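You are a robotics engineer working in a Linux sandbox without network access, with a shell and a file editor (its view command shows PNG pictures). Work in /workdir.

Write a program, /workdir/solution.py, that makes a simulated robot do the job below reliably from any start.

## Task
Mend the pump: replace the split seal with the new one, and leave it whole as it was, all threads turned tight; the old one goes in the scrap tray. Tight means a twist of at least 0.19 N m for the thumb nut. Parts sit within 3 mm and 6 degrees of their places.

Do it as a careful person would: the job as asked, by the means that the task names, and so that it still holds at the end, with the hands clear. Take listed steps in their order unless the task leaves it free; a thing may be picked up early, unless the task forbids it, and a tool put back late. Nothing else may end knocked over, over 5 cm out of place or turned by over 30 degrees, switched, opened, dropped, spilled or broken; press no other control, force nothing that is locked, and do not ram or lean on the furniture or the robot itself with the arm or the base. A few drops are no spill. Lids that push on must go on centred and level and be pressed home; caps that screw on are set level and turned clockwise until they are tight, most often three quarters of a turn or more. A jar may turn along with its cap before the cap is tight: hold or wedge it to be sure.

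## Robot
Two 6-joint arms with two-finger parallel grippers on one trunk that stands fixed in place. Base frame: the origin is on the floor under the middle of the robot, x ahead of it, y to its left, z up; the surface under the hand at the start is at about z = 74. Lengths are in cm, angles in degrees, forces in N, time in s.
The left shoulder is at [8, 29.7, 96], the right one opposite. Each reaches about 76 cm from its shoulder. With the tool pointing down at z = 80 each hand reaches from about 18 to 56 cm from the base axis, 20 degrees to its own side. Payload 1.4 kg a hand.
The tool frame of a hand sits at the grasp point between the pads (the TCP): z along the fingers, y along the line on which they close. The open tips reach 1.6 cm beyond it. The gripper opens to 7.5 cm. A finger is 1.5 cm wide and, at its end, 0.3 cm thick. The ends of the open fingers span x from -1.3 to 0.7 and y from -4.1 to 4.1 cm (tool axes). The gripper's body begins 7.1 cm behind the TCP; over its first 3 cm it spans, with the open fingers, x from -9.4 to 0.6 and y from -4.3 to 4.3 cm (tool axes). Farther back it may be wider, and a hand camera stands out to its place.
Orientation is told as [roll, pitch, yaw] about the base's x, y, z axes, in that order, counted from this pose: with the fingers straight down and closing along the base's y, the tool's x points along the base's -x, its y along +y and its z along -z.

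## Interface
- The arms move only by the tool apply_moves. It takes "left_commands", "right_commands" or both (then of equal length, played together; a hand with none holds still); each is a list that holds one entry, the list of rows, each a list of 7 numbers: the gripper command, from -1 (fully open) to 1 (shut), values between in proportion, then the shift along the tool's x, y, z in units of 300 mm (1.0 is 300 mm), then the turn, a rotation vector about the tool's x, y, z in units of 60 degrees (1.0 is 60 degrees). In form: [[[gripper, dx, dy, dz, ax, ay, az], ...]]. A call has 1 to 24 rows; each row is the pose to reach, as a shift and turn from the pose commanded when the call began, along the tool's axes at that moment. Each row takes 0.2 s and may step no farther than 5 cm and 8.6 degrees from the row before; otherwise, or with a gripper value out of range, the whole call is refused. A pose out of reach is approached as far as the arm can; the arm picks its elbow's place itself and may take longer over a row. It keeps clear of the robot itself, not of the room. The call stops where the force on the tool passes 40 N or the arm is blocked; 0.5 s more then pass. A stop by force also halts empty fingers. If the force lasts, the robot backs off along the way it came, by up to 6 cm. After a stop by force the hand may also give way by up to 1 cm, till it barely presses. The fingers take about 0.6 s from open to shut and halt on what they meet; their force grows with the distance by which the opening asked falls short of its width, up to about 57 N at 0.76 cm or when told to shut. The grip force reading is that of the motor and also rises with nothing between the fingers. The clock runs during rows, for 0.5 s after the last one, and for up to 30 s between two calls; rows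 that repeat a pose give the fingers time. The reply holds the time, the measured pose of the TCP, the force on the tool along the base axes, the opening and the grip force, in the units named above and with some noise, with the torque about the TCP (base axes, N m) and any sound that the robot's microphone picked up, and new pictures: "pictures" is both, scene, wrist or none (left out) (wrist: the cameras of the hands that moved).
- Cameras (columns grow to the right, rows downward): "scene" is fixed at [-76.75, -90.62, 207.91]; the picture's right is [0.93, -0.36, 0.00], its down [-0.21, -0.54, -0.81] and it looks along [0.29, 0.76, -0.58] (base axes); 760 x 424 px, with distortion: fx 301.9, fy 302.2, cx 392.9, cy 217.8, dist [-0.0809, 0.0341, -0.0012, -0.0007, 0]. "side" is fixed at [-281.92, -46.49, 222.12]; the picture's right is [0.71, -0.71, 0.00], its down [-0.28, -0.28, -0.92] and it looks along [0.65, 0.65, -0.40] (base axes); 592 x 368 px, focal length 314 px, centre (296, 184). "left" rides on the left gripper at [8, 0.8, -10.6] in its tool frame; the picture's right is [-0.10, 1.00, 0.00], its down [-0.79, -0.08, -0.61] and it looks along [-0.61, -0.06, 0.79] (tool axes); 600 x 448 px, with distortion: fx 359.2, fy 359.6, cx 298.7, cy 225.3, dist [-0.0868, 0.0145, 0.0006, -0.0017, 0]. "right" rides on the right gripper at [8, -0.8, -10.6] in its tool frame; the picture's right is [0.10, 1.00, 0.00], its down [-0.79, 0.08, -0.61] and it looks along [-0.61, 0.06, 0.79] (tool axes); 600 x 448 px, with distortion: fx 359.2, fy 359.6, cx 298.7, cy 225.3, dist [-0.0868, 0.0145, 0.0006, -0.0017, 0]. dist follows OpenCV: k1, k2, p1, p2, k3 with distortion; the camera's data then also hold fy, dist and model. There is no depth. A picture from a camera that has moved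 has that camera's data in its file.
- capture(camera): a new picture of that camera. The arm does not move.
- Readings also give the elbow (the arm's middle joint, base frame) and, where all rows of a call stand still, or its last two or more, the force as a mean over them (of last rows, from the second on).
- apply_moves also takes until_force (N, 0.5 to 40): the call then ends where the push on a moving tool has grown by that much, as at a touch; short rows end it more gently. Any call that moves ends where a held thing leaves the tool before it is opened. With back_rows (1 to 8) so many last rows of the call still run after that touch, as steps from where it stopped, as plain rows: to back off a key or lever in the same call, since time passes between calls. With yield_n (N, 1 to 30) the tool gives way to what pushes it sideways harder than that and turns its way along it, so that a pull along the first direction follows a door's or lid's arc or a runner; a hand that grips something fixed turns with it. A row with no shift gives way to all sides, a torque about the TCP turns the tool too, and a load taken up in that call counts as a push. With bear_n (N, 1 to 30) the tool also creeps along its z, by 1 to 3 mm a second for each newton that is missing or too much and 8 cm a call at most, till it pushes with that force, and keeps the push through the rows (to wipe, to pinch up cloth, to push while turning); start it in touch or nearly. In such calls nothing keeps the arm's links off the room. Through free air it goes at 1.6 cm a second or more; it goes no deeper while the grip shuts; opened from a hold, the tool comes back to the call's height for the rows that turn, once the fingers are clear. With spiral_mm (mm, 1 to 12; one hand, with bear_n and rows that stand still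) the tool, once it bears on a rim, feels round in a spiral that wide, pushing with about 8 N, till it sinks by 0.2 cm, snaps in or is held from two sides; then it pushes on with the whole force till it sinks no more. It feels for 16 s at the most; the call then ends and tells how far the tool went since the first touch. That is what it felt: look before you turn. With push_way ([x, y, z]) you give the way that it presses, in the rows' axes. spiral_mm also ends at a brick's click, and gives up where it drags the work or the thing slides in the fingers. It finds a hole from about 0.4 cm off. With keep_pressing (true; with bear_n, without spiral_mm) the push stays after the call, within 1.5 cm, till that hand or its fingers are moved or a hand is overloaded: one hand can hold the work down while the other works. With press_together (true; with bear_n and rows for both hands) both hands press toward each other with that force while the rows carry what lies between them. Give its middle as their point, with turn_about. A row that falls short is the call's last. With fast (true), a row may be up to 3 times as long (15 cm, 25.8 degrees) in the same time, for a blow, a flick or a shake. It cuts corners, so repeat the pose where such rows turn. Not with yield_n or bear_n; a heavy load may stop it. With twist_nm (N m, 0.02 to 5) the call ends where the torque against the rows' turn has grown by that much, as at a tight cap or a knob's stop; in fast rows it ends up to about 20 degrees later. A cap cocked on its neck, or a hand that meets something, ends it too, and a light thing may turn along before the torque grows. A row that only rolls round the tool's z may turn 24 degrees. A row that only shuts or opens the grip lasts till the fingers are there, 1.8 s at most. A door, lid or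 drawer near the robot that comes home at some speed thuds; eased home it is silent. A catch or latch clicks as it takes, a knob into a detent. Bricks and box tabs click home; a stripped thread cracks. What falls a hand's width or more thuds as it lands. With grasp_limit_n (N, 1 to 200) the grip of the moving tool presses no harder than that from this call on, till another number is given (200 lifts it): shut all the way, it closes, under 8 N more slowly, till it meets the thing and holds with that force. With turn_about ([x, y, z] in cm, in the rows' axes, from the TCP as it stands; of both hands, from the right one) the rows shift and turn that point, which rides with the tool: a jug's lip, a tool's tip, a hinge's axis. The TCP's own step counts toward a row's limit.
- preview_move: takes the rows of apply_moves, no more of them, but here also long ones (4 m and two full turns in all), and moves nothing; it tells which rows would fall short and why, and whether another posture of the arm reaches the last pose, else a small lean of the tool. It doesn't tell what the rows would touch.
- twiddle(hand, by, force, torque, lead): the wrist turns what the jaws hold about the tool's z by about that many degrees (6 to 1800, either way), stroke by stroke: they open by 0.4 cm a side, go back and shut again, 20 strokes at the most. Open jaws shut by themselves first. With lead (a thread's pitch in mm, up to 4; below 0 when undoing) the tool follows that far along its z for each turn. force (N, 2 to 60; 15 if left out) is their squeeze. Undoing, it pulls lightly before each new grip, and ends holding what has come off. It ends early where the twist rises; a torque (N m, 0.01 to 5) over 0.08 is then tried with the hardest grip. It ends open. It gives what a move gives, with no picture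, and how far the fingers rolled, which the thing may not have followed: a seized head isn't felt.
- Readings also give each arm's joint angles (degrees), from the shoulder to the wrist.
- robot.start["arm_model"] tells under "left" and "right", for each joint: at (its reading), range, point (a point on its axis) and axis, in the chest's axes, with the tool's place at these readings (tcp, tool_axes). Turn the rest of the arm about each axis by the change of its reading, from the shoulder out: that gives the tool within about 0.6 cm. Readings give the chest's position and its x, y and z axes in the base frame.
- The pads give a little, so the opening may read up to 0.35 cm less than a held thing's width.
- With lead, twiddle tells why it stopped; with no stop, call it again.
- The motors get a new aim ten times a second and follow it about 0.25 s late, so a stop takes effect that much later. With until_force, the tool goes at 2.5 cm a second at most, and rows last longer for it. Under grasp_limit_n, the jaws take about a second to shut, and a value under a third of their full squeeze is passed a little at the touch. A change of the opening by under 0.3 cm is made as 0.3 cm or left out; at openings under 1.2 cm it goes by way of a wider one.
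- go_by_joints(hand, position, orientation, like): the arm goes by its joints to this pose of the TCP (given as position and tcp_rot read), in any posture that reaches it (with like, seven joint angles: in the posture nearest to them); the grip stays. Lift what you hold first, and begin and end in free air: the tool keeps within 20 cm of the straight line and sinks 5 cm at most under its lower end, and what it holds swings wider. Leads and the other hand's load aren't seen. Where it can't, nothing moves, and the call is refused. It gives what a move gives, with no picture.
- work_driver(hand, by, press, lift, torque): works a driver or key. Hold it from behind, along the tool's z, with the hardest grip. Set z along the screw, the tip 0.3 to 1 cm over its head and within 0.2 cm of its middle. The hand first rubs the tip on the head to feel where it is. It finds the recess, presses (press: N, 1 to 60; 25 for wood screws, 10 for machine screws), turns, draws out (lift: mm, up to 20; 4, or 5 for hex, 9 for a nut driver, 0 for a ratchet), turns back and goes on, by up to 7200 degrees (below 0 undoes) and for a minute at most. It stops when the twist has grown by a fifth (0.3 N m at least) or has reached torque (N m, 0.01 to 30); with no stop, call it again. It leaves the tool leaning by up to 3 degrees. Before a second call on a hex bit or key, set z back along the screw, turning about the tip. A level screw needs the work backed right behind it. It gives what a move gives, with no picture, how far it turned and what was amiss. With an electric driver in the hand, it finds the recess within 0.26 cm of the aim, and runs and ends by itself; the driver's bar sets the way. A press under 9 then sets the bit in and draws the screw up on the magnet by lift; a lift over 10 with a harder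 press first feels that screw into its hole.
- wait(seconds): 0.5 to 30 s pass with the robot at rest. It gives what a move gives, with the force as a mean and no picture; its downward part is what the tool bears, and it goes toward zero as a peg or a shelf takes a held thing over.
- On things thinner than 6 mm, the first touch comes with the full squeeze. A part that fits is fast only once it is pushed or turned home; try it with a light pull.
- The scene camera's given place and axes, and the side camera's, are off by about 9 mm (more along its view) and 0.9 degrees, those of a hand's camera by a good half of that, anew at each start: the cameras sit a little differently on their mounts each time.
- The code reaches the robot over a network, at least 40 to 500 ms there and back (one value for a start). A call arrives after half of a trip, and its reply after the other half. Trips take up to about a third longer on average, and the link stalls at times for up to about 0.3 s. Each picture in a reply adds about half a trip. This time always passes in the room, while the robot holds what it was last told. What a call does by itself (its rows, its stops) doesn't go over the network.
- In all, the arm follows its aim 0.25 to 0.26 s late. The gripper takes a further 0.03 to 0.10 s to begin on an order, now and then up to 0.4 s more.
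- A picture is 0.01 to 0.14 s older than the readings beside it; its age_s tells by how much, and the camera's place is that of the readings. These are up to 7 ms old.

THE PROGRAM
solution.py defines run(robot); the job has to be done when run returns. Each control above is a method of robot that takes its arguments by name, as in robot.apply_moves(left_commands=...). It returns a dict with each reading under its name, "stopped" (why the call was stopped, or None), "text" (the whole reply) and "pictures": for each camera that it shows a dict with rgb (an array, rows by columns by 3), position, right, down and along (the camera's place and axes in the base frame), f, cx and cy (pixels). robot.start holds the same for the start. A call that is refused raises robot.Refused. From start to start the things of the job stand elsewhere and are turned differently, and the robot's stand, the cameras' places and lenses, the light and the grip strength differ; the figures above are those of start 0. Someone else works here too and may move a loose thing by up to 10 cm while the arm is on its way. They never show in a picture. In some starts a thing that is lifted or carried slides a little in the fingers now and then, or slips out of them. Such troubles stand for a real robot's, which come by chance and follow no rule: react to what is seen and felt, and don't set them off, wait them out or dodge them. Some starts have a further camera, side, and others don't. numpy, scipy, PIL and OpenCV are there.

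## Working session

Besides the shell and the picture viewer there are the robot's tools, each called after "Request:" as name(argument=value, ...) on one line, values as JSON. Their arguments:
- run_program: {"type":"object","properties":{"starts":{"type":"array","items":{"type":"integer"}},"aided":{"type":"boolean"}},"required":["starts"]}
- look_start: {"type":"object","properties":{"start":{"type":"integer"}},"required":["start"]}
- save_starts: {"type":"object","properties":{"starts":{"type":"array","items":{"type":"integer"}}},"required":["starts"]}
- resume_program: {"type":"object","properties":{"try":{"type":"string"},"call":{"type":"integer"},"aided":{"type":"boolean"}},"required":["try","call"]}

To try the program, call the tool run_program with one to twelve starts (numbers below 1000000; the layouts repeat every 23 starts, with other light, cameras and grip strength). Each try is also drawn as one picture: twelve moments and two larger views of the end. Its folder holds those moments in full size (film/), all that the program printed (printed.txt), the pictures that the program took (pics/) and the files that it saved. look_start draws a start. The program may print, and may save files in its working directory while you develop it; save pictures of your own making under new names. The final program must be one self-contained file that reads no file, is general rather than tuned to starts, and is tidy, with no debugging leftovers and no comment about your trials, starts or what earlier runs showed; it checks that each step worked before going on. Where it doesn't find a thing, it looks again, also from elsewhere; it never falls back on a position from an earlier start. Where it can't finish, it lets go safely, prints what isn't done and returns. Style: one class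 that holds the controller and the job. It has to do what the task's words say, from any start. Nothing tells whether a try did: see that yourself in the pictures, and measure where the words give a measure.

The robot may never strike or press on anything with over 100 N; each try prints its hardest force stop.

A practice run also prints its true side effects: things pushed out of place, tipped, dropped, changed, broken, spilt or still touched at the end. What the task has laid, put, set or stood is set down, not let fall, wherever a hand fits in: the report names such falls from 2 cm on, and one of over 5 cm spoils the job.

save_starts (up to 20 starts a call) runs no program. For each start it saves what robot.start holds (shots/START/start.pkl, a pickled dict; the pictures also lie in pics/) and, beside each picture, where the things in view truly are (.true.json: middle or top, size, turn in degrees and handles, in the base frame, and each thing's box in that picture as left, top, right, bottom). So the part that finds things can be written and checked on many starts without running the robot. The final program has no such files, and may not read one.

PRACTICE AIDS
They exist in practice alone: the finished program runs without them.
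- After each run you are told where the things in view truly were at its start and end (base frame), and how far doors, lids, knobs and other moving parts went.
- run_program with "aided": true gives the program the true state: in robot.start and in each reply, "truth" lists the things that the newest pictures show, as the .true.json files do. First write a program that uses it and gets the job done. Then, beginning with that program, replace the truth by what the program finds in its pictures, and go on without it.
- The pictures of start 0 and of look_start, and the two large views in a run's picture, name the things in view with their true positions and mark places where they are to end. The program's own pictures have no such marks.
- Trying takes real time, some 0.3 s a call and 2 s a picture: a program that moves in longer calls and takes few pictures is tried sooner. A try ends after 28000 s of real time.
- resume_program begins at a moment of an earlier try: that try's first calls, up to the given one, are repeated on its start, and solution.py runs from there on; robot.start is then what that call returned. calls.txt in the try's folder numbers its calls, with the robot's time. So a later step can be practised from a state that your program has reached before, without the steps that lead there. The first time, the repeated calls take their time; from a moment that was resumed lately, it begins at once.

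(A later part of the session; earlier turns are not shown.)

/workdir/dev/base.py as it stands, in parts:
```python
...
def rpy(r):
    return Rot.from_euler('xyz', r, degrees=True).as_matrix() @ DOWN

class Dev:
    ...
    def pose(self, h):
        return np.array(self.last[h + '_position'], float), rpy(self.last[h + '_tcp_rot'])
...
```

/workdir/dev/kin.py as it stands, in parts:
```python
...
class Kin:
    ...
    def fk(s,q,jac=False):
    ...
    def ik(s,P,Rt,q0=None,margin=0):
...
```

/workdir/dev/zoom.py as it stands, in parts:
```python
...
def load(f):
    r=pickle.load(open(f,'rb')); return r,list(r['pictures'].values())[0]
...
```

View /workdir/pics/a.png

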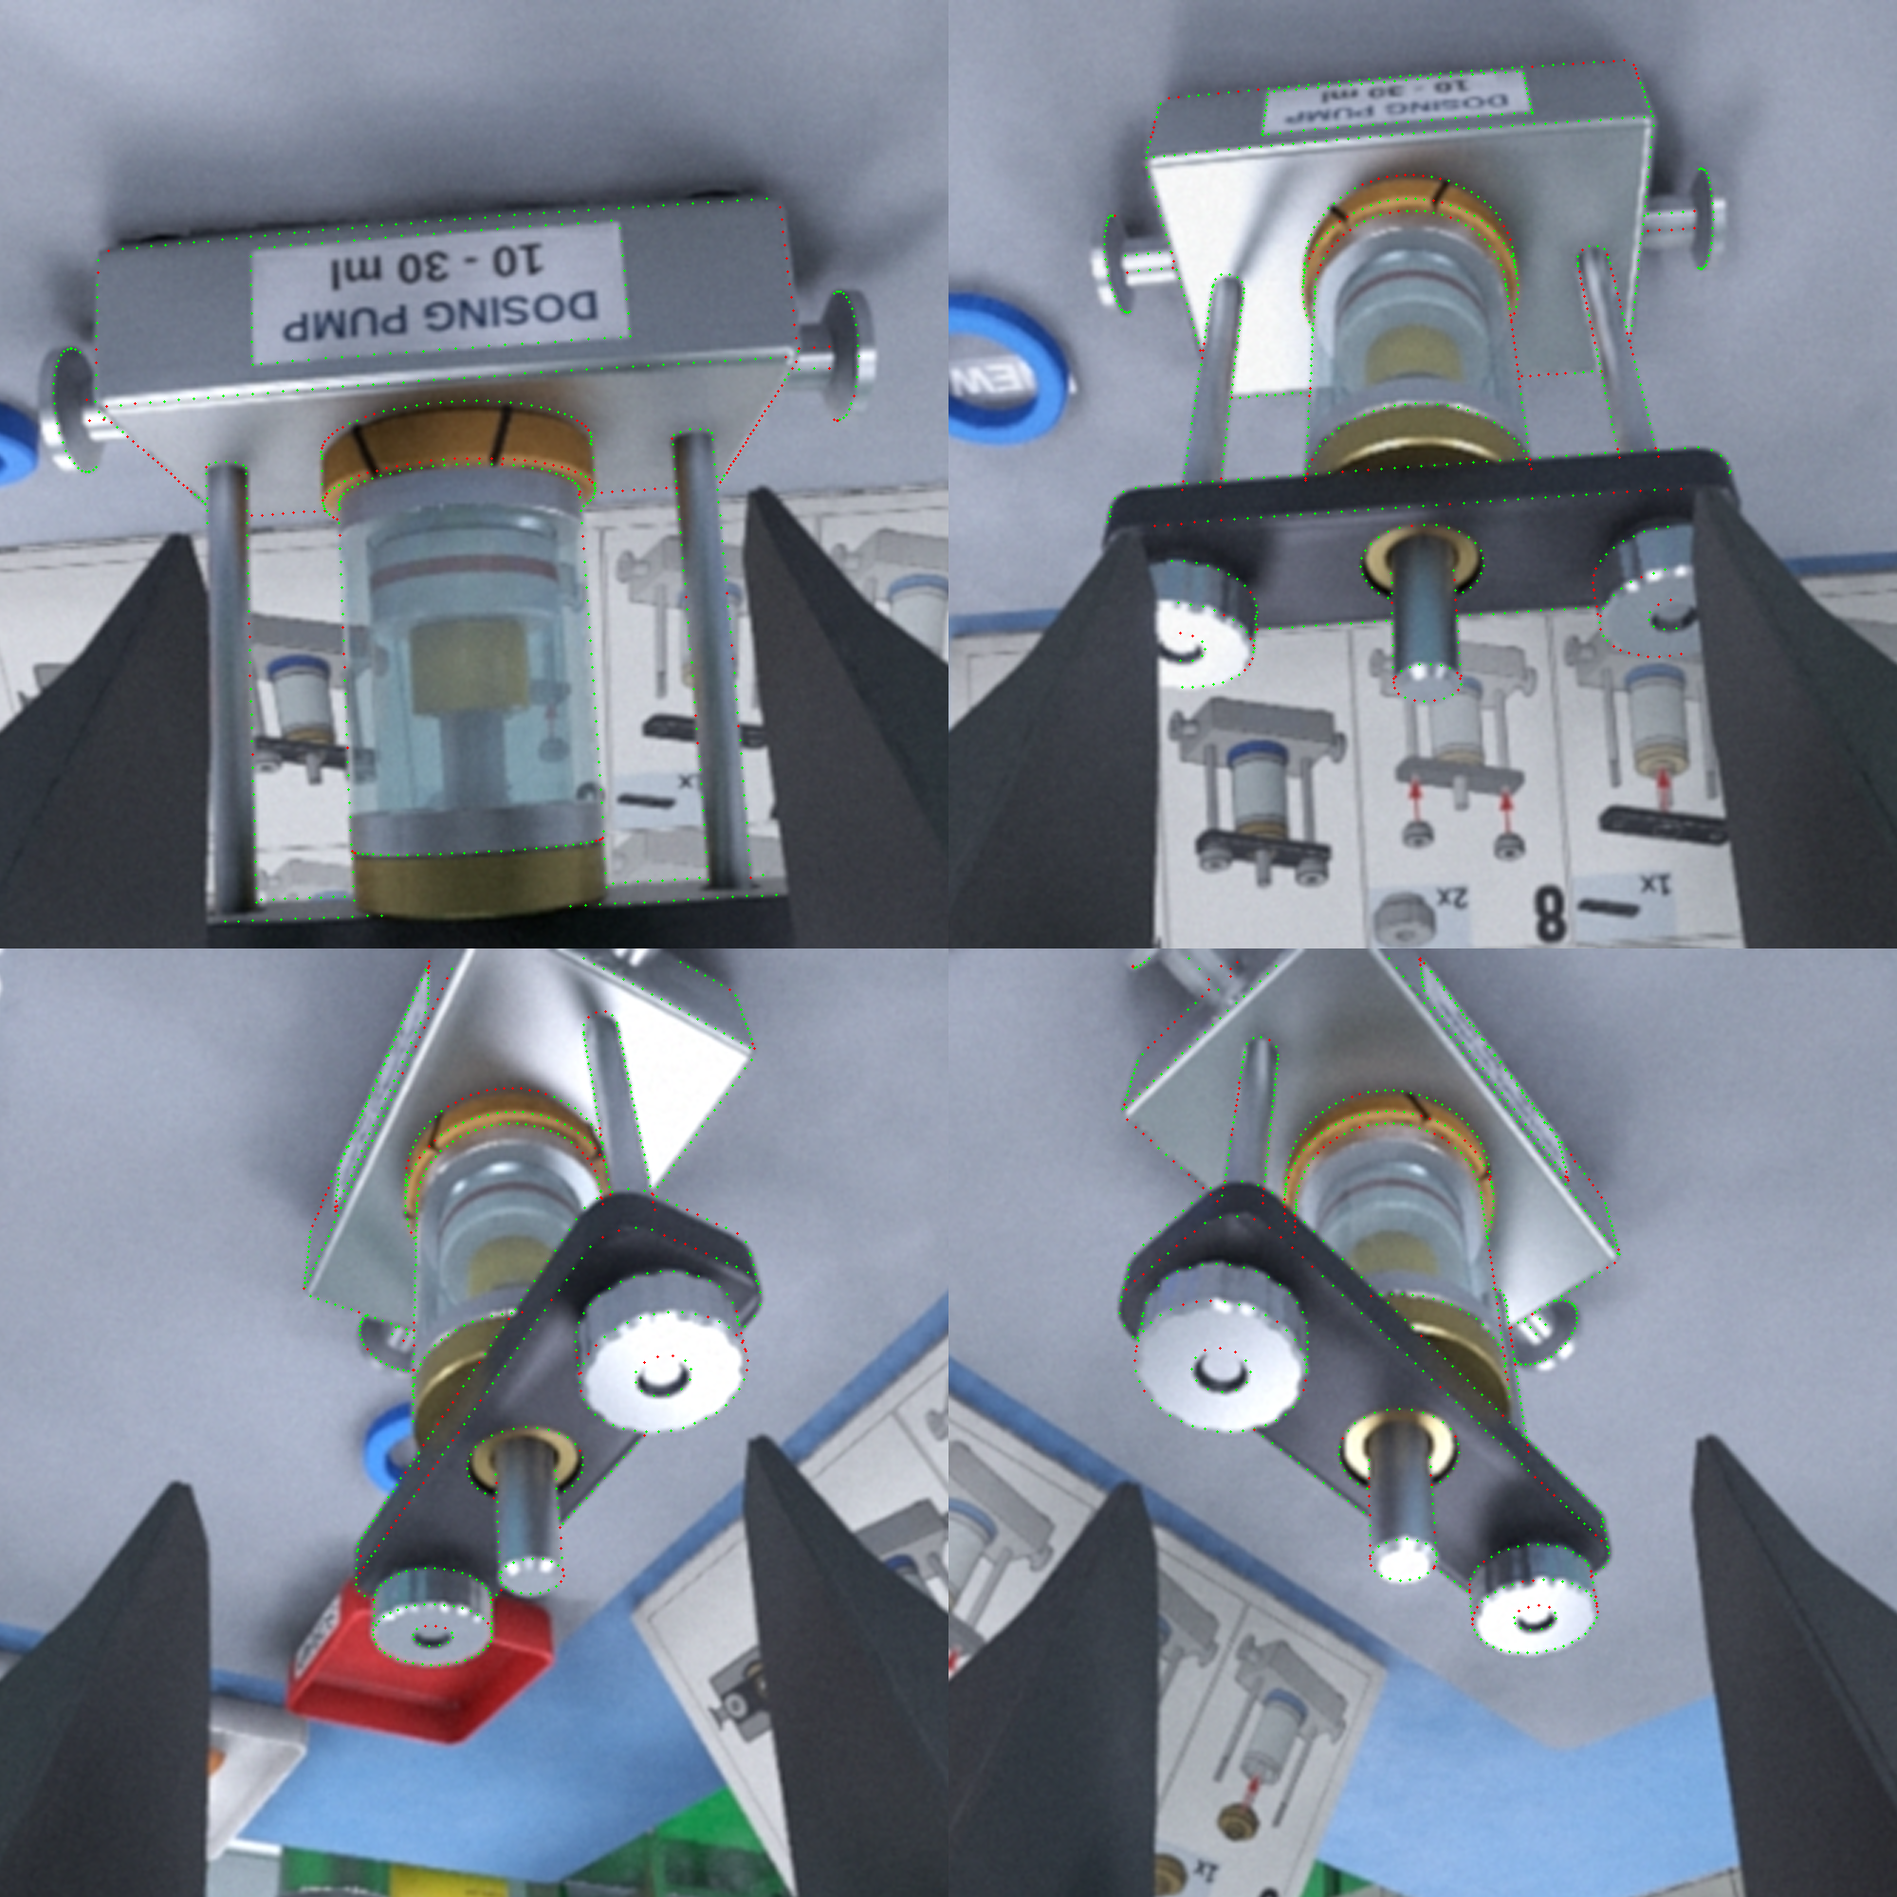

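```bash
cd /workdir; cat > dev/e3.py <<'EOF'
def ori(yaw, tilt):
    return rpy([0, -tilt, yaw])
def run(robot):
    d = Dev(robot); h = 'left'
    p, R = d.pose(h); cmd = [p, R]; log = []
    def to(P, Rt, hold=0, step=3., tag=''):
        dd = cmd[1].T @ (np.array(P) - cmd[0]); rv = Rot.from_matrix(cmd[1].T @ Rt).as_rotvec(degrees=True)
        n = int(max(1, math.ceil(np.linalg.norm(dd) / step), math.ceil(np.linalg.norm(rv) / 7)))
        rows = [[-1] + list(dd * k / n / 30) + list(rv * k / n / 60) for k in range(1, n + 1)]
        d.last = robot.apply_moves(left_commands=[rows + [rows[-1]] * hold], pictures='none')
        cmd[:] = np.array(P, float), Rt
        log.append((tag, cmd[0], cmd[1], {k: v for k, v in d.last.items() if k.startswith('left') or k == 'time_s'}))
    P0 = np.array([38, 22, 92.]); R0 = ori(-10, 22)
    to(P0, R0, tag='go')
    for k in range(4): to(P0, R0, tag='still')
    for ax in range(3):
        for s in list(np.arange(.15, 1.3, .15)) + list(np.arange(1.05, -1.3, -.15)) + list(np.arange(-1.05, .01, .15)):
            to(P0 + np.eye(3)[ax] * s, R0, tag=f'ax{ax}')
    rs = np.random.RandomState(0)
    for k in range(40):
        to(P0 + rs.uniform(-4, 4, 3), ori(-10 + rs.uniform(-25, 25), 22 + rs.uniform(-6, 6)), tag='rnd', hold=(k % 2) * 2)
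    for k in range(3): to(cmd[0], cmd[1], tag='still', hold=8)
    pickle.dump((robot.start['arm_model'], robot.start['chest position'], log), open('log.pkl', 'wb'))
EOF
cat dev/base.py dev/e3.py > solution.py
```

```text
(no output)
```

Request:
run_program(starts=[0,7])

```text
start 0: the program ran to its end; ended at 143 s after 144 calls; force stops 0; side effects: none; picture: runs/005_start0/film.png
truly, at the start (base frame, cm): new seal middle [52.9, 2.8, 75.3], turned 132.0 degrees; pump cylinder middle [49.0, 16.0, 82.2], turned -90.0 degrees; pump piston middle [49.0, 16.0, 85.0], turned -90.0 degrees; stroke spacer middle [49.0, 16.0, 82.2], turned -90.0 degrees; guide bush middle [49.0, 16.0, 86.0], turned -90.0 degrees; pump yoke middle [49.0, 16.0, 86.9], turned -90.0 degrees; thumb nut middle [49.0, 20.5, 88.2], turned -90.0 degrees; split seal middle [49.0, 16.0, 78.5], turned -90.0 degrees; scrap tray top [58.0, -10.5, 75.2], turned -90.0 degrees; orange cloth middle [44.4, -32.3, 76.5], its own corners [[53.0, -29.8, 74.5], [51.2, -36.8, 74.5], [47.8, -36.5, 75.0], [38.3, -24.0, 74.5]], 26% lying open; cloth tray middle [46.0, -32.5, 75.2], turned -90.0 degrees; scrap tray middle [58.0, -10.5, 76.2], turned -90.0 degrees; valve block middle [49.0, 16.0, 81.8], turned -90.0 degrees; service board middle [49.0, 16.0, 74.4], turned -90.0 degrees
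truly, at the end (base frame, cm): new seal middle [52.9, 2.8, 75.3], turned 132.0 degrees; pump cylinder middle [49.0, 16.0, 82.2], turned -90.0 degrees; pump piston middle [49.0, 16.0, 85.0], turned -90.0 degrees; stroke spacer middle [49.0, 16.0, 82.2], turned -90.0 degrees; guide bush middle [49.0, 16.0, 86.0], turned -90.0 degrees; pump yoke middle [49.0, 16.0, 86.9], turned -90.0 degrees; thumb nut middle [49.0, 20.5, 88.2], turned -90.0 degrees; split seal middle [49.0, 16.0, 78.5], turned -90.0 degrees; scrap tray top [58.0, -10.5, 75.2], turned -90.0 degrees; orange cloth middle [44.4, -32.3, 76.5], its own corners [[53.0, -29.8, 74.5], [51.2, -36.8, 74.5], [47.8, -36.5, 75.0], [38.3, -24.0, 74.5]], 26% lying open; cloth tray middle [46.0, -32.5, 75.2], turned -90.0 degrees; valve block middle [49.0, 16.0, 81.8], turned -90.0 degrees; service board middle [49.0, 16.0, 74.4], turned -90.0 degrees; scrap tray middle [58.0, -10.5, 76.2], turned -90.0 degrees; pump leaflet middle [76.4, 16.3, 87.3], turned -90.0 degrees; pink mailer front wall middle [45.0, 23.7, 50.1], turned to 0.0 degrees (shut 90.0, open 0.0)
truly, parts that move: pink mailer front wall turns from 90 (shut) to 0 (open) degrees: 0 at the start, 0 to 0 on the way, 0 at the end

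start 7: the program ran to its end; ended at 177 s after 144 calls; force stops 0; side effects: none; picture: runs/005_start7/film.png
truly, at the start (base frame, cm): new seal middle [46.4, -9.7, 75.3], turned -166.0 degrees; pump cylinder middle [49.0, 6.0, 82.2], turned -90.0 degrees; pump piston middle [49.0, 6.0, 85.0], turned -90.0 degrees; stroke spacer middle [49.0, 6.0, 82.2], turned -90.0 degrees; guide bush middle [49.0, 6.0, 86.0], turned -90.0 degrees; pump yoke middle [49.0, 6.0, 86.9], turned -90.0 degrees; thumb nut middle [49.0, 10.5, 88.2], turned -90.0 degrees; thumb nut middle [49.0, 1.5, 88.2], turned -90.0 degrees; split seal middle [49.0, 6.0, 78.5], turned -90.0 degrees; scrap tray top [58.0, -20.5, 75.2], turned -90.0 degrees; valve block middle [49.0, 6.0, 81.8], turned -90.0 degrees; service board middle [49.0, 6.0, 74.4], turned -90.0 degrees; scrap tray middle [58.0, -20.5, 76.2], turned -90.0 degrees
truly, at the end (base frame, cm): new seal middle [46.4, -9.7, 75.3], turned -166.0 degrees; pump cylinder middle [49.0, 6.0, 82.2], turned -90.0 degrees; pump piston middle [49.0, 6.0, 85.0], turned -90.0 degrees; stroke spacer middle [49.0, 6.0, 82.2], turned -90.0 degrees; guide bush middle [49.0, 6.0, 86.0], turned -90.0 degrees; pump yoke middle [49.0, 6.0, 86.9], turned -90.0 degrees; thumb nut middle [49.0, 10.5, 88.2], turned -90.0 degrees; thumb nut middle [49.0, 1.5, 88.2], turned -90.0 degrees; split seal middle [49.0, 6.0, 78.5], turned -90.0 degrees; scrap tray top [58.0, -20.5, 75.2], turned -90.0 degrees; valve block middle [49.0, 6.0, 81.8], turned -90.0 degrees; service board middle [49.0, 6.0, 74.4], turned -90.0 degrees; pump leaflet middle [76.0, 1.6, 87.3], turned -91.0 degrees; scrap tray middle [58.0, -20.5, 76.2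], turned -90.0 degrees
```

```bash
cd /workdir; python3 -c "import matplotlib; print(matplotlib.__version__)"; cat > dev/an3.py <<'EOF'
import sys; sys.path.insert(0,'dev')
from kin import *
np.set_printoptions(precision=2,suppress=True,linewidth=200)
am,ch,log=pickle.load(open(sys.argv[1],'rb'))
K=Kin({'arm_model':am,'chest position':np.array(ch)},'left')
qp=None
for i,(tag,P,R,r) in enumerate(log):
    q0=np.array(r['left_joint angles'])[[0,1,3,4,5,6]]
    qm,e1=K.ik(np.array(r['left_position']),rpy(r['left_tcp_rot']),q0)
    qc,e=K.ik(P,R,q0)
    p,_,J=K.fk(qm,True)
    tau=J.T@np.r_[np.array(r['left_contact_force'])/100,r['left_wrist_torque']]
    if eval(sys.argv[2]): print(tag,P,np.array(r['left_position'])-P,'qc-qm',qc-qm,'dq',qm-(qp if qp is not None else qm),'tau',tau)
    qp=qm
EOF
python3 dev/an3.py runs/005_start0/log.pkl "i<30 or 72<=i<92 or 104<i<118 or i>139"
```

```text
go [38. 22. 92.] [-0.16  0.05 -0.15] qc-qm [ 0.18 -0.22 -0.   -0.36  0.26 -0.22] dq [0. 0. 0. 0. 0. 0.] tau [-0.19 -0.13 -0.25 -0.07  0.07 -0.  ]
still [38. 22. 92.] [-0.17  0.03 -0.15] qc-qm [ 0.19 -0.2  -0.02 -0.35  0.36 -0.21] dq [-0.01 -0.02  0.02 -0.01 -0.1  -0.01] tau [-0.25 -0.37 -0.84 -0.45  0.11 -0.02]
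still [38. 22. 92.] [-0.18  0.03 -0.15] qc-qm [ 0.19 -0.18 -0.05 -0.35  0.36 -0.22] dq [ 0.   -0.02  0.02 -0.    0.    0.  ] tau [-0.11 -0.18 -0.58 -0.33  0.02  0.01]
still [38. 22. 92.] [-0.18  0.03 -0.15] qc-qm [ 0.19 -0.18 -0.05 -0.35  0.36 -0.22] dq [0. 0. 0. 0. 0. 0.] tau [-0.25  0.06 -0.54 -0.47  0.07 -0.  ]
still [38. 22. 92.] [-0.18  0.03 -0.16] qc-qm [ 0.19 -0.19 -0.06 -0.33  0.36 -0.22] dq [ 0.    0.01  0.02 -0.02  0.    0.  ] tau [-0.29 -0.17 -0.56 -0.32  0.12 -0.03]
ax0 [38.15 22.   92.  ] [-0.32  0.06 -0.17] qc-qm [ 0.13  0.11 -0.4  -0.29  0.28 -0.18] dq [-0.01  0.02  0.   -0.02  0.06 -0.1 ] tau [-0.05  0.11  0.28  0.21 -0.02  0.01]
ax0 [38.3 22.  92. ] [-0.46  0.07 -0.17] qc-qm [ 0.08  0.4  -0.71 -0.27  0.26 -0.21] dq [-0.02  0.01 -0.02 -0.   -0.01 -0.02] tau [-0.24  0.37  0.61  0.32  0.06  0.04]
ax0 [38.45 22.   92.  ] [-0.54  0.04 -0.15] qc-qm [-0.01  0.65 -0.96 -0.18  0.22 -0.3 ] dq [ 0.03  0.07 -0.1  -0.07  0.02  0.02] tau [-0.11  0.32  1.11  0.79 -0.    0.05]
ax0 [38.6 22.  92. ] [-0.57  0.06 -0.14] qc-qm [ 0.01  0.73 -1.02 -0.19  0.23 -0.28] dq [-0.09  0.23 -0.27  0.04 -0.03 -0.08] tau [ 0.28  0.56  1.35  0.83 -0.17  0.05]
ax0 [38.75 22.   92.  ] [-0.48 -0.01 -0.1 ] qc-qm [-0.07  0.61 -0.83 -0.17  0.23 -0.26] dq [ 0.02  0.42 -0.53  0.01 -0.02 -0.08] tau [-0.03  0.28  0.92  0.67 -0.01  0.03]
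ax0 [38.9 22.  92. ] [-0.53  0.04 -0.11] qc-qm [-0.01  0.82 -1.1  -0.01  0.24 -0.2 ] dq [-0.13  0.1  -0.07 -0.13 -0.04 -0.12] tau [-0.25  0.02  0.64  0.59  0.05  0.02]
ax0 [39.05 22.   92.  ] [-0.36 -0.06 -0.02] qc-qm [-0.17  0.63 -0.72 -0.    0.07 -0.34] dq [ 0.1   0.5  -0.72  0.03  0.15  0.08] tau [ 0.11  0.41  1.62  1.21 -0.08  0.01]
ax0 [39.2 22.  92. ] [-0.25 -0.11  0.08] qc-qm [-0.21  0.6  -0.5   0.    0.08 -0.28] dq [-0.02  0.34 -0.57  0.03 -0.03 -0.12] tau [-0.28  0.26  1.09  0.81  0.11 -0.05]
ax0 [39.05 22.   92.  ] [-0.09 -0.09  0.1 ] qc-qm [-0.11  0.29 -0.1  -0.08  0.08 -0.28] dq [-0.03 -0.   -0.05  0.05  0.02  0.06] tau [ 0.17  0.14  0.37  0.24 -0.08  0.03]
ax0 [38.9 22.  92. ] [ 0.04 -0.14  0.11] qc-qm [-0.13  0.    0.23 -0.13  0.11 -0.21] dq [ 0.09 -0.02  0.    0.02 -0.   -0.01] tau [ 0.04  0.09  0.4   0.3  -0.07  0.01]
ax0 [38.75 22.   92.  ] [ 0.12 -0.17  0.06] qc-qm [-0.14 -0.21  0.34 -0.03  0.14 -0.13] dq [ 0.08 -0.1   0.23 -0.13 -0.01 -0.02] tau [ 0.02 -0.23 -0.76 -0.51 -0.02 -0.01]
ax0 [38.6 22.  92. ] [ 0.04 -0.15 -0.12] qc-qm [-0.13 -0.55  0.4  -0.23  0.18 -0.13] dq [ 0.05  0.03  0.29  0.18 -0.02  0.06] tau [-0.22 -0.14 -0.47 -0.31  0.06  0.01]
ax0 [38.45 22.   92.  ] [ 0.01 -0.09 -0.3 ] qc-qm [-0.02 -0.81  0.32 -0.19  0.24 -0.04] dq [-0.04 -0.05  0.42 -0.07 -0.03 -0.03] tau [-0.27 -0.24 -0.96 -0.65  0.09 -0.01]
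ax0 [38.3 22.  92. ] [ 0.03 -0.07 -0.28] qc-qm [ 0.02 -0.75  0.28 -0.11  0.25  0.  ] dq [ 0.03 -0.37  0.38 -0.11  0.02  0.02] tau [-0.31 -0.28 -1.68 -1.23  0.11 -0.01]
ax0 [38.15 22.   92.  ] [ 0.11 -0.07 -0.21] qc-qm [ 0.06 -0.87  0.57 -0.28  0.3   0.13] dq [ 0.03 -0.19  0.04  0.14 -0.03 -0.07] tau [-0.06 -0.38 -1.35 -0.89 -0.03  0.02]
ax0 [38. 22. 92.] [ 0.09 -0.03 -0.26] qc-qm [ 0.13 -0.93  0.52 -0.27  0.33  0.19] dq [ 0.   -0.26  0.38 -0.02 -0.01  0.  ] tau [ 0.09 -0.4  -1.09 -0.67 -0.1  -0.03]
ax0 [37.85 22.   92.  ] [-0.07 -0.08 -0.3 ] qc-qm [-0.08 -0.74  0.24 -0.29  0.2   0.09] dq [ 0.27 -0.5   0.61 -0.    0.15  0.16] tau [-0.26 -0.14 -0.59 -0.4   0.1  -0.04]
ax0 [37.7 22.  92. ] [-0.06 -0.04 -0.25] qc-qm [ 0.   -0.71  0.32 -0.4   0.23  0.17] dq [-0.01 -0.34  0.25  0.09 -0.   -0.01] tau [ 0.01 -0.46 -1.13 -0.62 -0.   -0.05]
ax0 [37.55 22.   92.  ] [-0.09  0.03 -0.31] qc-qm [ 0.12 -0.73  0.21 -0.37  0.28  0.27] dq [-0.05 -0.29  0.43 -0.04 -0.02 -0.04] tau [-0.07 -0.28 -1.07 -0.72  0.04 -0.04]
ax0 [37.4 22.  92. ] [-0.13 -0.05 -0.26] qc-qm [-0.04 -0.57  0.15 -0.36  0.25  0.22] dq [ 0.23 -0.46  0.39 -0.03  0.06  0.12] tau [-0.03 -0.18 -1.12 -0.81 -0.02 -0.01]
ax0 [37.25 22.   92.  ] [ 0.01 -0.06 -0.15] qc-qm [-0.   -0.64  0.43 -0.38  0.25  0.26] dq [ 0.03 -0.25  0.04  0.01  0.03  0.02] tau [ 0.07 -0.1  -1.04 -0.83 -0.01 -0.02]
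ax0 [37.1 22.  92. ] [-0.07 -0.08 -0.21] qc-qm [-0.07 -0.6   0.27 -0.35  0.23  0.19] dq [ 0.14 -0.35  0.48 -0.04  0.05  0.14] tau [ 0.06 -0.16 -0.84 -0.6  -0.06 -0.01]
ax0 [36.95 22.   92.  ] [-0.11 -0.04 -0.22] qc-qm [-0.02 -0.59  0.25 -0.44  0.26  0.24] dq [ 0.01 -0.33  0.34  0.08 -0.    0.02] tau [-0.14 -0.05 -0.86 -0.68  0.07 -0.06]
ax0 [36.8 22.  92. ] [-0.03 -0.16 -0.21] qc-qm [-0.25 -0.82  0.51 -0.48  0.12  0.12] dq [ 0.3  -0.08  0.06  0.03  0.17  0.19] tau [-0.14 -0.35 -1.21 -0.77  0.02  0.  ]
ax0 [36.95 22.   92.  ] [-0.18 -0.15 -0.22] qc-qm [-0.25 -0.51  0.16 -0.44  0.22  0.12] dq [-0.07 -0.01  0.03 -0.03 -0.13 -0.07] tau [ 0.   -0.29 -0.96 -0.64 -0.04 -0.03]
ax2 [38.  22.  92.6] [-0.16 -0.08 -0.5 ] qc-qm [-0.37 -0.17 -0.95  0.88 -0.42 -0.35] dq [-0.01 -0.06 -0.19  0.25 -0.04 -0.1 ] tau [ 0.16  0.43  0.45  0.03 -0.04 -0.  ]
ax2 [38.   22.   92.75] [-0.11 -0.08 -0.51] qc-qm [-0.35 -0.27 -0.86  0.89 -0.45 -0.43] dq [-0.02  0.03 -0.36  0.33  0.03  0.08] tau [ 0.37  0.54  0.64  0.12 -0.2   0.11]
ax2 [38.  22.  92.9] [-0.07 -0.08 -0.46] qc-qm [-0.34 -0.32 -0.69  0.77 -0.45 -0.41] dq [-0.02 -0.02 -0.44  0.47 -0.01 -0.02] tau [-0.08  0.51  0.49  0.05  0.01  0.05]
ax2 [38.   22.   93.05] [-0.03 -0.08 -0.53] qc-qm [-0.32 -0.44 -0.73  0.93 -0.44 -0.39] dq [-0.02  0.04 -0.23  0.19 -0.01 -0.02] tau [ 0.03  0.74  0.89  0.23 -0.04  0.  ]
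ax2 [38.  22.  93.2] [ 0.02 -0.1  -0.44] qc-qm [-0.33 -0.5  -0.45  0.71 -0.44 -0.4 ] dq [ 0.01 -0.01 -0.55  0.56  0.    0.01] tau [-0.08  0.45  0.6   0.17  0.01 -0.  ]
ax2 [38.   22.   93.05] [ 0.06  0.03 -0.29] qc-qm [-0.08 -0.44 -0.17  0.38 -0.35 -0.17] dq [-0.25  0.01 -0.01 -0.01 -0.09 -0.23] tau [ 0.57  0.26 -0.4  -0.53 -0.29  0.13]
ax2 [38.  22.  92.9] [ 0.05  0.01 -0.16] qc-qm [-0.12 -0.37  0.06  0.08 -0.36 -0.21] dq [ 0.04  0.    0.05 -0.04  0.01  0.04] tau [-0.17  0.07 -0.12 -0.18  0.09 -0.01]
ax2 [38.   22.   92.75] [ 0.06  0.03 -0.02] qc-qm [-0.07 -0.31  0.32 -0.23 -0.31 -0.07] dq [-0.05  0.01  0.01 -0.03 -0.05 -0.14] tau [ 0.17 -0.06 -0.21 -0.12 -0.09  0.05]
ax2 [38.  22.  92.6] [0.05 0.   0.12] qc-qm [-0.13 -0.23  0.56 -0.55 -0.33 -0.12] dq [ 0.06  0.    0.02 -0.02  0.02  0.05] tau [ 0.46 -0.56 -1.06 -0.48 -0.22  0.08]
ax2 [38.   22.   92.45] [-0.01  0.    0.21] qc-qm [-0.15 -0.15  0.71 -0.89 -0.34 -0.15] dq [ 0.02 -0.01  0.13 -0.02  0.    0.02] tau [ 0.07 -0.13 -0.71 -0.51 -0.04  0.04]
ax2 [38.  22.  92.3] [-0.11  0.01  0.08] qc-qm [-0.18 -0.08  0.36 -0.7  -0.34 -0.18] dq [ 0.02  0.02  0.62 -0.53  0.    0.03] tau [ 0.05 -0.53 -0.78 -0.27 -0.04  0.01]
ax2 [38.   22.   92.15] [-0.13  0.02  0.12] qc-qm [-0.17 -0.01  0.38 -0.79 -0.33 -0.17] dq [-0.01  0.01  0.24 -0.26 -0.   -0.01] tau [-0.06 -0.36 -0.87 -0.48  0.04 -0.01]
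ax2 [38. 22. 92.] [-0.15  0.04  0.2 ] qc-qm [-0.15  0.17  0.35 -0.84 -0.33 -0.15] dq [-0.02 -0.1   0.29 -0.29 -0.   -0.02] tau [-0.08 -0.14 -0.63 -0.39  0.03  0.02]
ax2 [38.   22.   91.85] [-0.14  0.01  0.16] qc-qm [-0.2   0.2   0.21 -0.63 -0.36 -0.19] dq [ 0.05  0.06  0.4  -0.56  0.03  0.05] tau [ 0.1  -0.56 -0.72 -0.19 -0.05  0.06]
ax2 [38.  22.  91.7] [-0.12  0.01  0.25] qc-qm [-0.19  0.29  0.29 -0.71 -0.36 -0.18] dq [-0.   -0.01  0.17 -0.26  0.01 -0.01] tau [ 0.18 -0.03 -0.3  -0.16 -0.05 -0.02]
ax2 [38.   22.   91.55] [-0.07 -0.03  0.3 ] qc-qm [-0.25  0.37  0.3  -0.59 -0.4  -0.23] dq [ 0.06  0.01  0.26 -0.47  0.04  0.05] tau [ 0.13 -0.56 -0.66 -0.19 -0.03 -0.02]
ax2 [38.  22.  91.4] [-0.14  0.02  0.25] qc-qm [-0.19  0.43  0.13 -0.59 -0.37 -0.18] dq [-0.06  0.03  0.42 -0.35 -0.03 -0.05] tau [ 0.3  -0.24 -0.38 -0.15 -0.15  0.1 ]
ax2 [38.   22.   91.25] [-0.09  0.    0.39] qc-qm [-0.21  0.57  0.27 -0.67 -0.39 -0.19] dq [ 0.02 -0.05  0.11 -0.26  0.02  0.01] tau [-0.32 -0.75 -0.94 -0.27  0.18 -0.04]
ax2 [38.  22.  91.1] [-0.08  0.01  0.39] qc-qm [-0.19  0.56  0.28 -0.67 -0.38 -0.17] dq [-0.02  0.1   0.24 -0.35 -0.01 -0.02] tau [-0.24 -0.47 -0.37  0.05  0.12 -0.01]
ax2 [38.   22.   90.95] [ 0.   -0.04  0.5 ] qc-qm [-0.25  0.61  0.45 -0.69 -0.42 -0.22] dq [ 0.06  0.05  0.08 -0.33  0.04  0.05] tau [ 0.04 -0.49 -0.5  -0.05 -0.01  0.02]
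rnd [41.83 24.39 91.69] [ 0.05 -0.02  0.12] qc-qm [-0.3   0.87 -0.97  1.14 -0.73 -0.47] dq [-16.16  17.1  -13.78   0.94  -7.63 -13.68] tau [-0.17  0.77  2.16  1.41  0.11 -0.03]
rnd [39.12 19.15 95.56] [ 0.39  0.2  -0.48] qc-qm [ 0.42 -0.79 -0.19  0.97 -0.23 -0.08] dq [ 8.76 -5.89 -0.06  3.29 -0.94 -3.89] tau [-0.36 -0.21 -0.46 -0.33  0.2  -0.02]
rnd [36.12 24.19 91.65] [-0.13  0.13 -0.28] qc-qm [-0.09 -0.79  0.29 -0.57 -0.54 -0.09] dq [-7.17 -3.37 11.62 -2.68 -1.94 -4.89] tau [ 0.23  0.12 -0.2  -0.22 -0.09  0.07]
rnd [38.94 22.9  92.94] [-0.67  0.16 -0.6 ] qc-qm [ 0.12 -0.39 -0.59 -0.84  0.35  0.34] dq [ 3.1  -0.35 -1.09 -3.52  8.4  19.79] tau [-0.19  0.28  0.37  0.2   0.06 -0.08]
rnd [36.88 21.5  93.58] [ 0.41 -0.05 -0.18] qc-qm [-0.22 -0.81  0.37  0.65 -0.7  -0.31] dq [ -0.07  -3.94   2.14  -1.28 -16.74 -40.43] tau [-0.03 -0.24 -1.85 -1.46  0.   -0.05]
rnd [39.37 19.68 89.03] [-0.37  0.11  0.14] qc-qm [ 0.15  0.74 -0.53 -0.4   0.44  0.4 ] dq [ 2.83  9.92 -1.59 -5.35  5.38 13.92] tau [-0.16  0.23  0.92  0.66  0.06 -0.03]
rnd [38.56 21.51 95.91] [-0.12 -0.06 -0.76] qc-qm [-0.48 -0.62 -0.93  0.82 -0.82 -0.59] dq [ -2.34  -2.76 -11.19  16.99  -2.95 -12.02] tau [ 0.32  0.58  0.86  0.3  -0.11  0.08]
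rnd [35.29 23.22 90.03] [-0.13 -0.15 -0.12] qc-qm [-0.15 -0.78  0.67 -0.92  0.47  0.43] dq [ -1.35  -5.5   18.3  -13.58   4.12  15.32] tau [ 0.09 -0.06 -0.64 -0.48 -0.06 -0.04]
rnd [35.27 18.88 93.25] [ 0.17  0.16 -0.1 ] qc-qm [ 0.22 -0.01 -0.26  0.57 -0.42 -0.46] dq [ 7.09  0.6  -8.18  6.97 -1.94 -7.6 ] tau [-0.29  0.61  1.95  1.25  0.13 -0.02]
rnd [36.95 24.57 88.78] [-0.07 -0.22  0.51] qc-qm [-0.18  0.71  0.41 -0.81  0.53  0.33] dq [-9.81  3.51  5.11 -6.84  6.44 22.89] tau [ 0.21 -0.36 -0.49 -0.13 -0.14  0.05]
rnd [41.81 21.75 95.81] [-0.12  0.08  0.15] qc-qm [-0.1   0.91 -0.87  0.61 -0.61 -0.82] dq [  3.29   0.82 -14.93   5.59  -0.12  -7.23] tau [-0.27  0.67  1.66  1.    0.1   0.01]
rnd [34.31 20.26 88.96] [-0.01  0.17 -0.02] qc-qm [-0.01 -1.01  1.18 -1.49 -0.72 -0.67] dq [ 5.15 -2.83 17.9  -5.92 -4.01 -9.47] tau [-0.25 -0.32 -1.02 -0.63  0.16 -0.  ]
rnd [36.54 21.31 88.51] [-0.15 -0.21 -0.  ] qc-qm [-0.27 -0.49  0.7  -1.02  0.48  0.52] dq [-1.57 -0.36  2.26 -6.91  5.58 15.5 ] tau [ 0.05 -0.14 -0.35 -0.18 -0.02 -0.05]
rnd [37.92 19.82 90.03] [-0.03  0.04  0.01] qc-qm [-0.32  0.75 -0.98  1.04 -0.81 -0.28] dq [ -3.77   1.08  -3.23   1.04 -17.49 -44.39] tau [ 0.27  0.63  1.27  0.65 -0.11  0.1 ]
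still [37.92 19.82 90.03] [-0.01  0.03  0.02] qc-qm [-0.32  0.71 -0.91  1.01 -0.81 -0.28] dq [ 0.01  0.04 -0.07  0.03  0.    0.01] tau [ 0.26  0.72  1.59  0.87 -0.11  0.07]
still [37.92 19.82 90.03] [-0.    0.03  0.03] qc-qm [-0.32  0.7  -0.87  0.98 -0.81 -0.28] dq [-0.01  0.01 -0.04  0.03 -0.   -0.  ] tau [ 0.25  0.17  1.14  0.84 -0.15  0.15]
still [37.92 19.82 90.03] [0.01 0.03 0.04] qc-qm [-0.31  0.69 -0.84  0.96 -0.8  -0.27] dq [-0.01  0.01 -0.04  0.03 -0.   -0.  ] tau [-0.27  0.4   1.2   0.75  0.14  0.04]Traceback (most recent call last):
  File "<string>", line 1, in <module>
    import matplotlib; print(matplotlib.__version__)
    ^^^^^^^^^^^^^^^^^
ModuleNotFoundError: No module named 'matplotlib'
```

```bash
cd /workdir; cat > dev/an3b.py <<'EOF'
import sys; sys.path.insert(0,'dev')
from kin import *
np.set_printoptions(precision=2,suppress=True,linewidth=200)
for f in sys.argv[1:]:
    am,ch,log=pickle.load(open(f,'rb'))
    K=Kin({'arm_model':am,'chest position':np.array(ch)},'left')
    S=[];Q=[];tags=[]
    for i,(tag,P,R,r) in enumerate(log):
        q0=np.array(r['left_joint angles'])[[0,1,3,4,5,6]]
        qm,e1=K.ik(np.array(r['left_position']),rpy(r['left_tcp_rot']),q0)
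        qc,e=K.ik(P,R,q0);S.append(qc-qm);Q.append(qm);tags.append(tag)
    S=np.array(S);Q=np.array(Q);tags=np.array(tags);dQ=np.diff(Q,axis=0,prepend=Q[:1])
    for name,sel,th in(('rnd',tags=='rnd',1.),('small',np.char.startswith(tags,'ax'),.1)):
        o=[]
        for j in range(6):
            m=sel&(abs(dQ[:,j])>th);A=np.c_[np.sign(dQ[m,j]),np.ones(m.sum())]
            x=np.linalg.lstsq(A,S[m,j],rcond=None)[0];o.append([*x,np.std(A@x-S[m,j])])
        print(f,name);print(np.array(o).T)
EOF
python3 dev/an3b.py runs/005_start0/log.pkl runs/005_start7/log.pkl;python3 dev/an3.py runs/005_start7/log.pkl "i<2 or 14<i<26"
```

```text
runs/005_start0/log.pkl rnd
[[ 0.2   0.74  0.64  0.71  0.56  0.39]
 [-0.06 -0.03 -0.12  0.07 -0.06 -0.01]
 [ 0.13  0.16  0.25  0.35  0.14  0.18]]
runs/005_start0/log.pkl small
[[ 0.18  0.58  0.53  0.57  0.04  0.32]
 [-0.2   0.01 -0.22  0.05  0.02 -0.05]
 [ 0.13  0.28  0.13  0.34  0.26  0.17]]
runs/005_start7/log.pkl rnd
[[ 0.31  0.67  0.57  0.69  0.62  0.43]
 [ 0.    0.07 -0.15  0.04  0.03 -0.  ]
 [ 0.22  0.26  0.27  0.22  0.14  0.2 ]]
runs/005_start7/log.pkl small
[[ 0.19  0.57  0.59  0.55  0.32  0.32]
 [-0.01 -0.19 -0.03 -0.09 -0.17 -0.07]
 [ 0.16  0.25  0.23  0.48  0.25  0.18]]
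go [38. 22. 92.] [-0.11 -0.1   0.04] qc-qm [-0.41 -0.42  0.69 -1.01 -0.5  -0.41] dq [0. 0. 0. 0. 0. 0.] tau [ 0.25 -0.29 -1.1  -0.69 -0.11  0.11]
still [38. 22. 92.] [-0.19 -0.08  0.  ] qc-qm [-0.47 -0.36  0.55 -1.04 -0.65 -0.56] dq [ 0.06 -0.06  0.14  0.03  0.15  0.15] tau [ 0.06 -0.4  -1.03 -0.66  0.02  0.04]
ax0 [38.75 22.   92.  ] [-0.01  0.13 -0.08] qc-qm [-0.12 -0.5   0.49 -0.63 -0.7  -0.13] dq [ 0.06 -0.01 -0.01  0.02  0.02  0.05] tau [ 0.02 -0.01  0.1   0.1   0.02  0.  ]
ax0 [38.6 22.  92. ] [ 0.15  0.1  -0.1 ] qc-qm [-0.1  -0.86  0.83 -0.61 -0.66 -0.01] dq [ 0.04  0.05 -0.   -0.05 -0.02 -0.05] tau [ 0.02 -0.15 -0.67 -0.49  0.05  0.02]
ax0 [38.45 22.   92.  ] [ 0.1   0.1  -0.12] qc-qm [-0.12 -0.77  0.68 -0.56 -0.66 -0.03] dq [ 0.09 -0.4   0.49 -0.08  0.03  0.08] tau [-0.12 -0.1  -0.98 -0.76  0.07  0.01]
ax0 [38.3 22.  92. ] [ 0.11  0.13 -0.16] qc-qm [-0.05 -0.88  0.72 -0.58 -0.6   0.12] dq [-0.   -0.2   0.29  0.   -0.04 -0.09] tau [ 0.06 -0.07 -0.97 -0.77 -0.02 -0.02]
ax0 [38.15 22.   92.  ] [ 0.07  0.19 -0.14] qc-qm [ 0.04 -0.75  0.62 -0.61 -0.56  0.2 ] dq [-0.02 -0.44  0.43  0.   -0.01 -0.02] tau [ 0.04 -0.14 -0.98 -0.73  0.02 -0.02]
ax0 [38. 22. 92.] [ 0.08  0.16 -0.13] qc-qm [-0.01 -0.78  0.68 -0.63 -0.58  0.16] dq [ 0.12 -0.28  0.28  0.    0.04  0.11] tau [-0.01 -0.31 -0.97 -0.63 -0.    0.02]
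ax0 [37.85 22.   92.  ] [ 0.06  0.19 -0.11] qc-qm [ 0.04 -0.72  0.65 -0.67 -0.56  0.2 ] dq [ 0.02 -0.38  0.36  0.02  0.01  0.02] tau [-0.16 -0.35 -1.14 -0.74  0.14 -0.05]
ax0 [37.7 22.  92. ] [ 0.1   0.2  -0.13] qc-qm [ 0.13 -0.8   0.69 -0.61 -0.43  0.28] dq [-0.02 -0.23  0.29 -0.07 -0.11 -0.02] tau [ 0.06 -0.22 -0.87 -0.56  0.02 -0.03]
ax0 [37.55 22.   92.  ] [ 0.01  0.2  -0.27] qc-qm [ 0.09 -0.87  0.46 -0.52 -0.43  0.25] dq [ 0.1  -0.25  0.55 -0.1   0.02  0.1 ] tau [-0.31 -0.11 -0.64 -0.46  0.15 -0.02]
ax0 [37.4 22.  92. ] [ 0.07  0.22 -0.17] qc-qm [ 0.15 -0.84  0.64 -0.63 -0.41  0.31] dq [ 0.01 -0.34  0.15  0.09  0.01  0.01] tau [-0.35 -0.12 -1.02 -0.8   0.23 -0.08]
ax0 [37.25 22.   92.  ] [-0.02  0.26 -0.18] qc-qm [ 0.19 -0.64  0.4  -0.59 -0.4   0.34] dq [ 0.04 -0.51  0.56 -0.05  0.01  0.04] tau [-0.07  0.07 -0.52 -0.49  0.08 -0.03]
```

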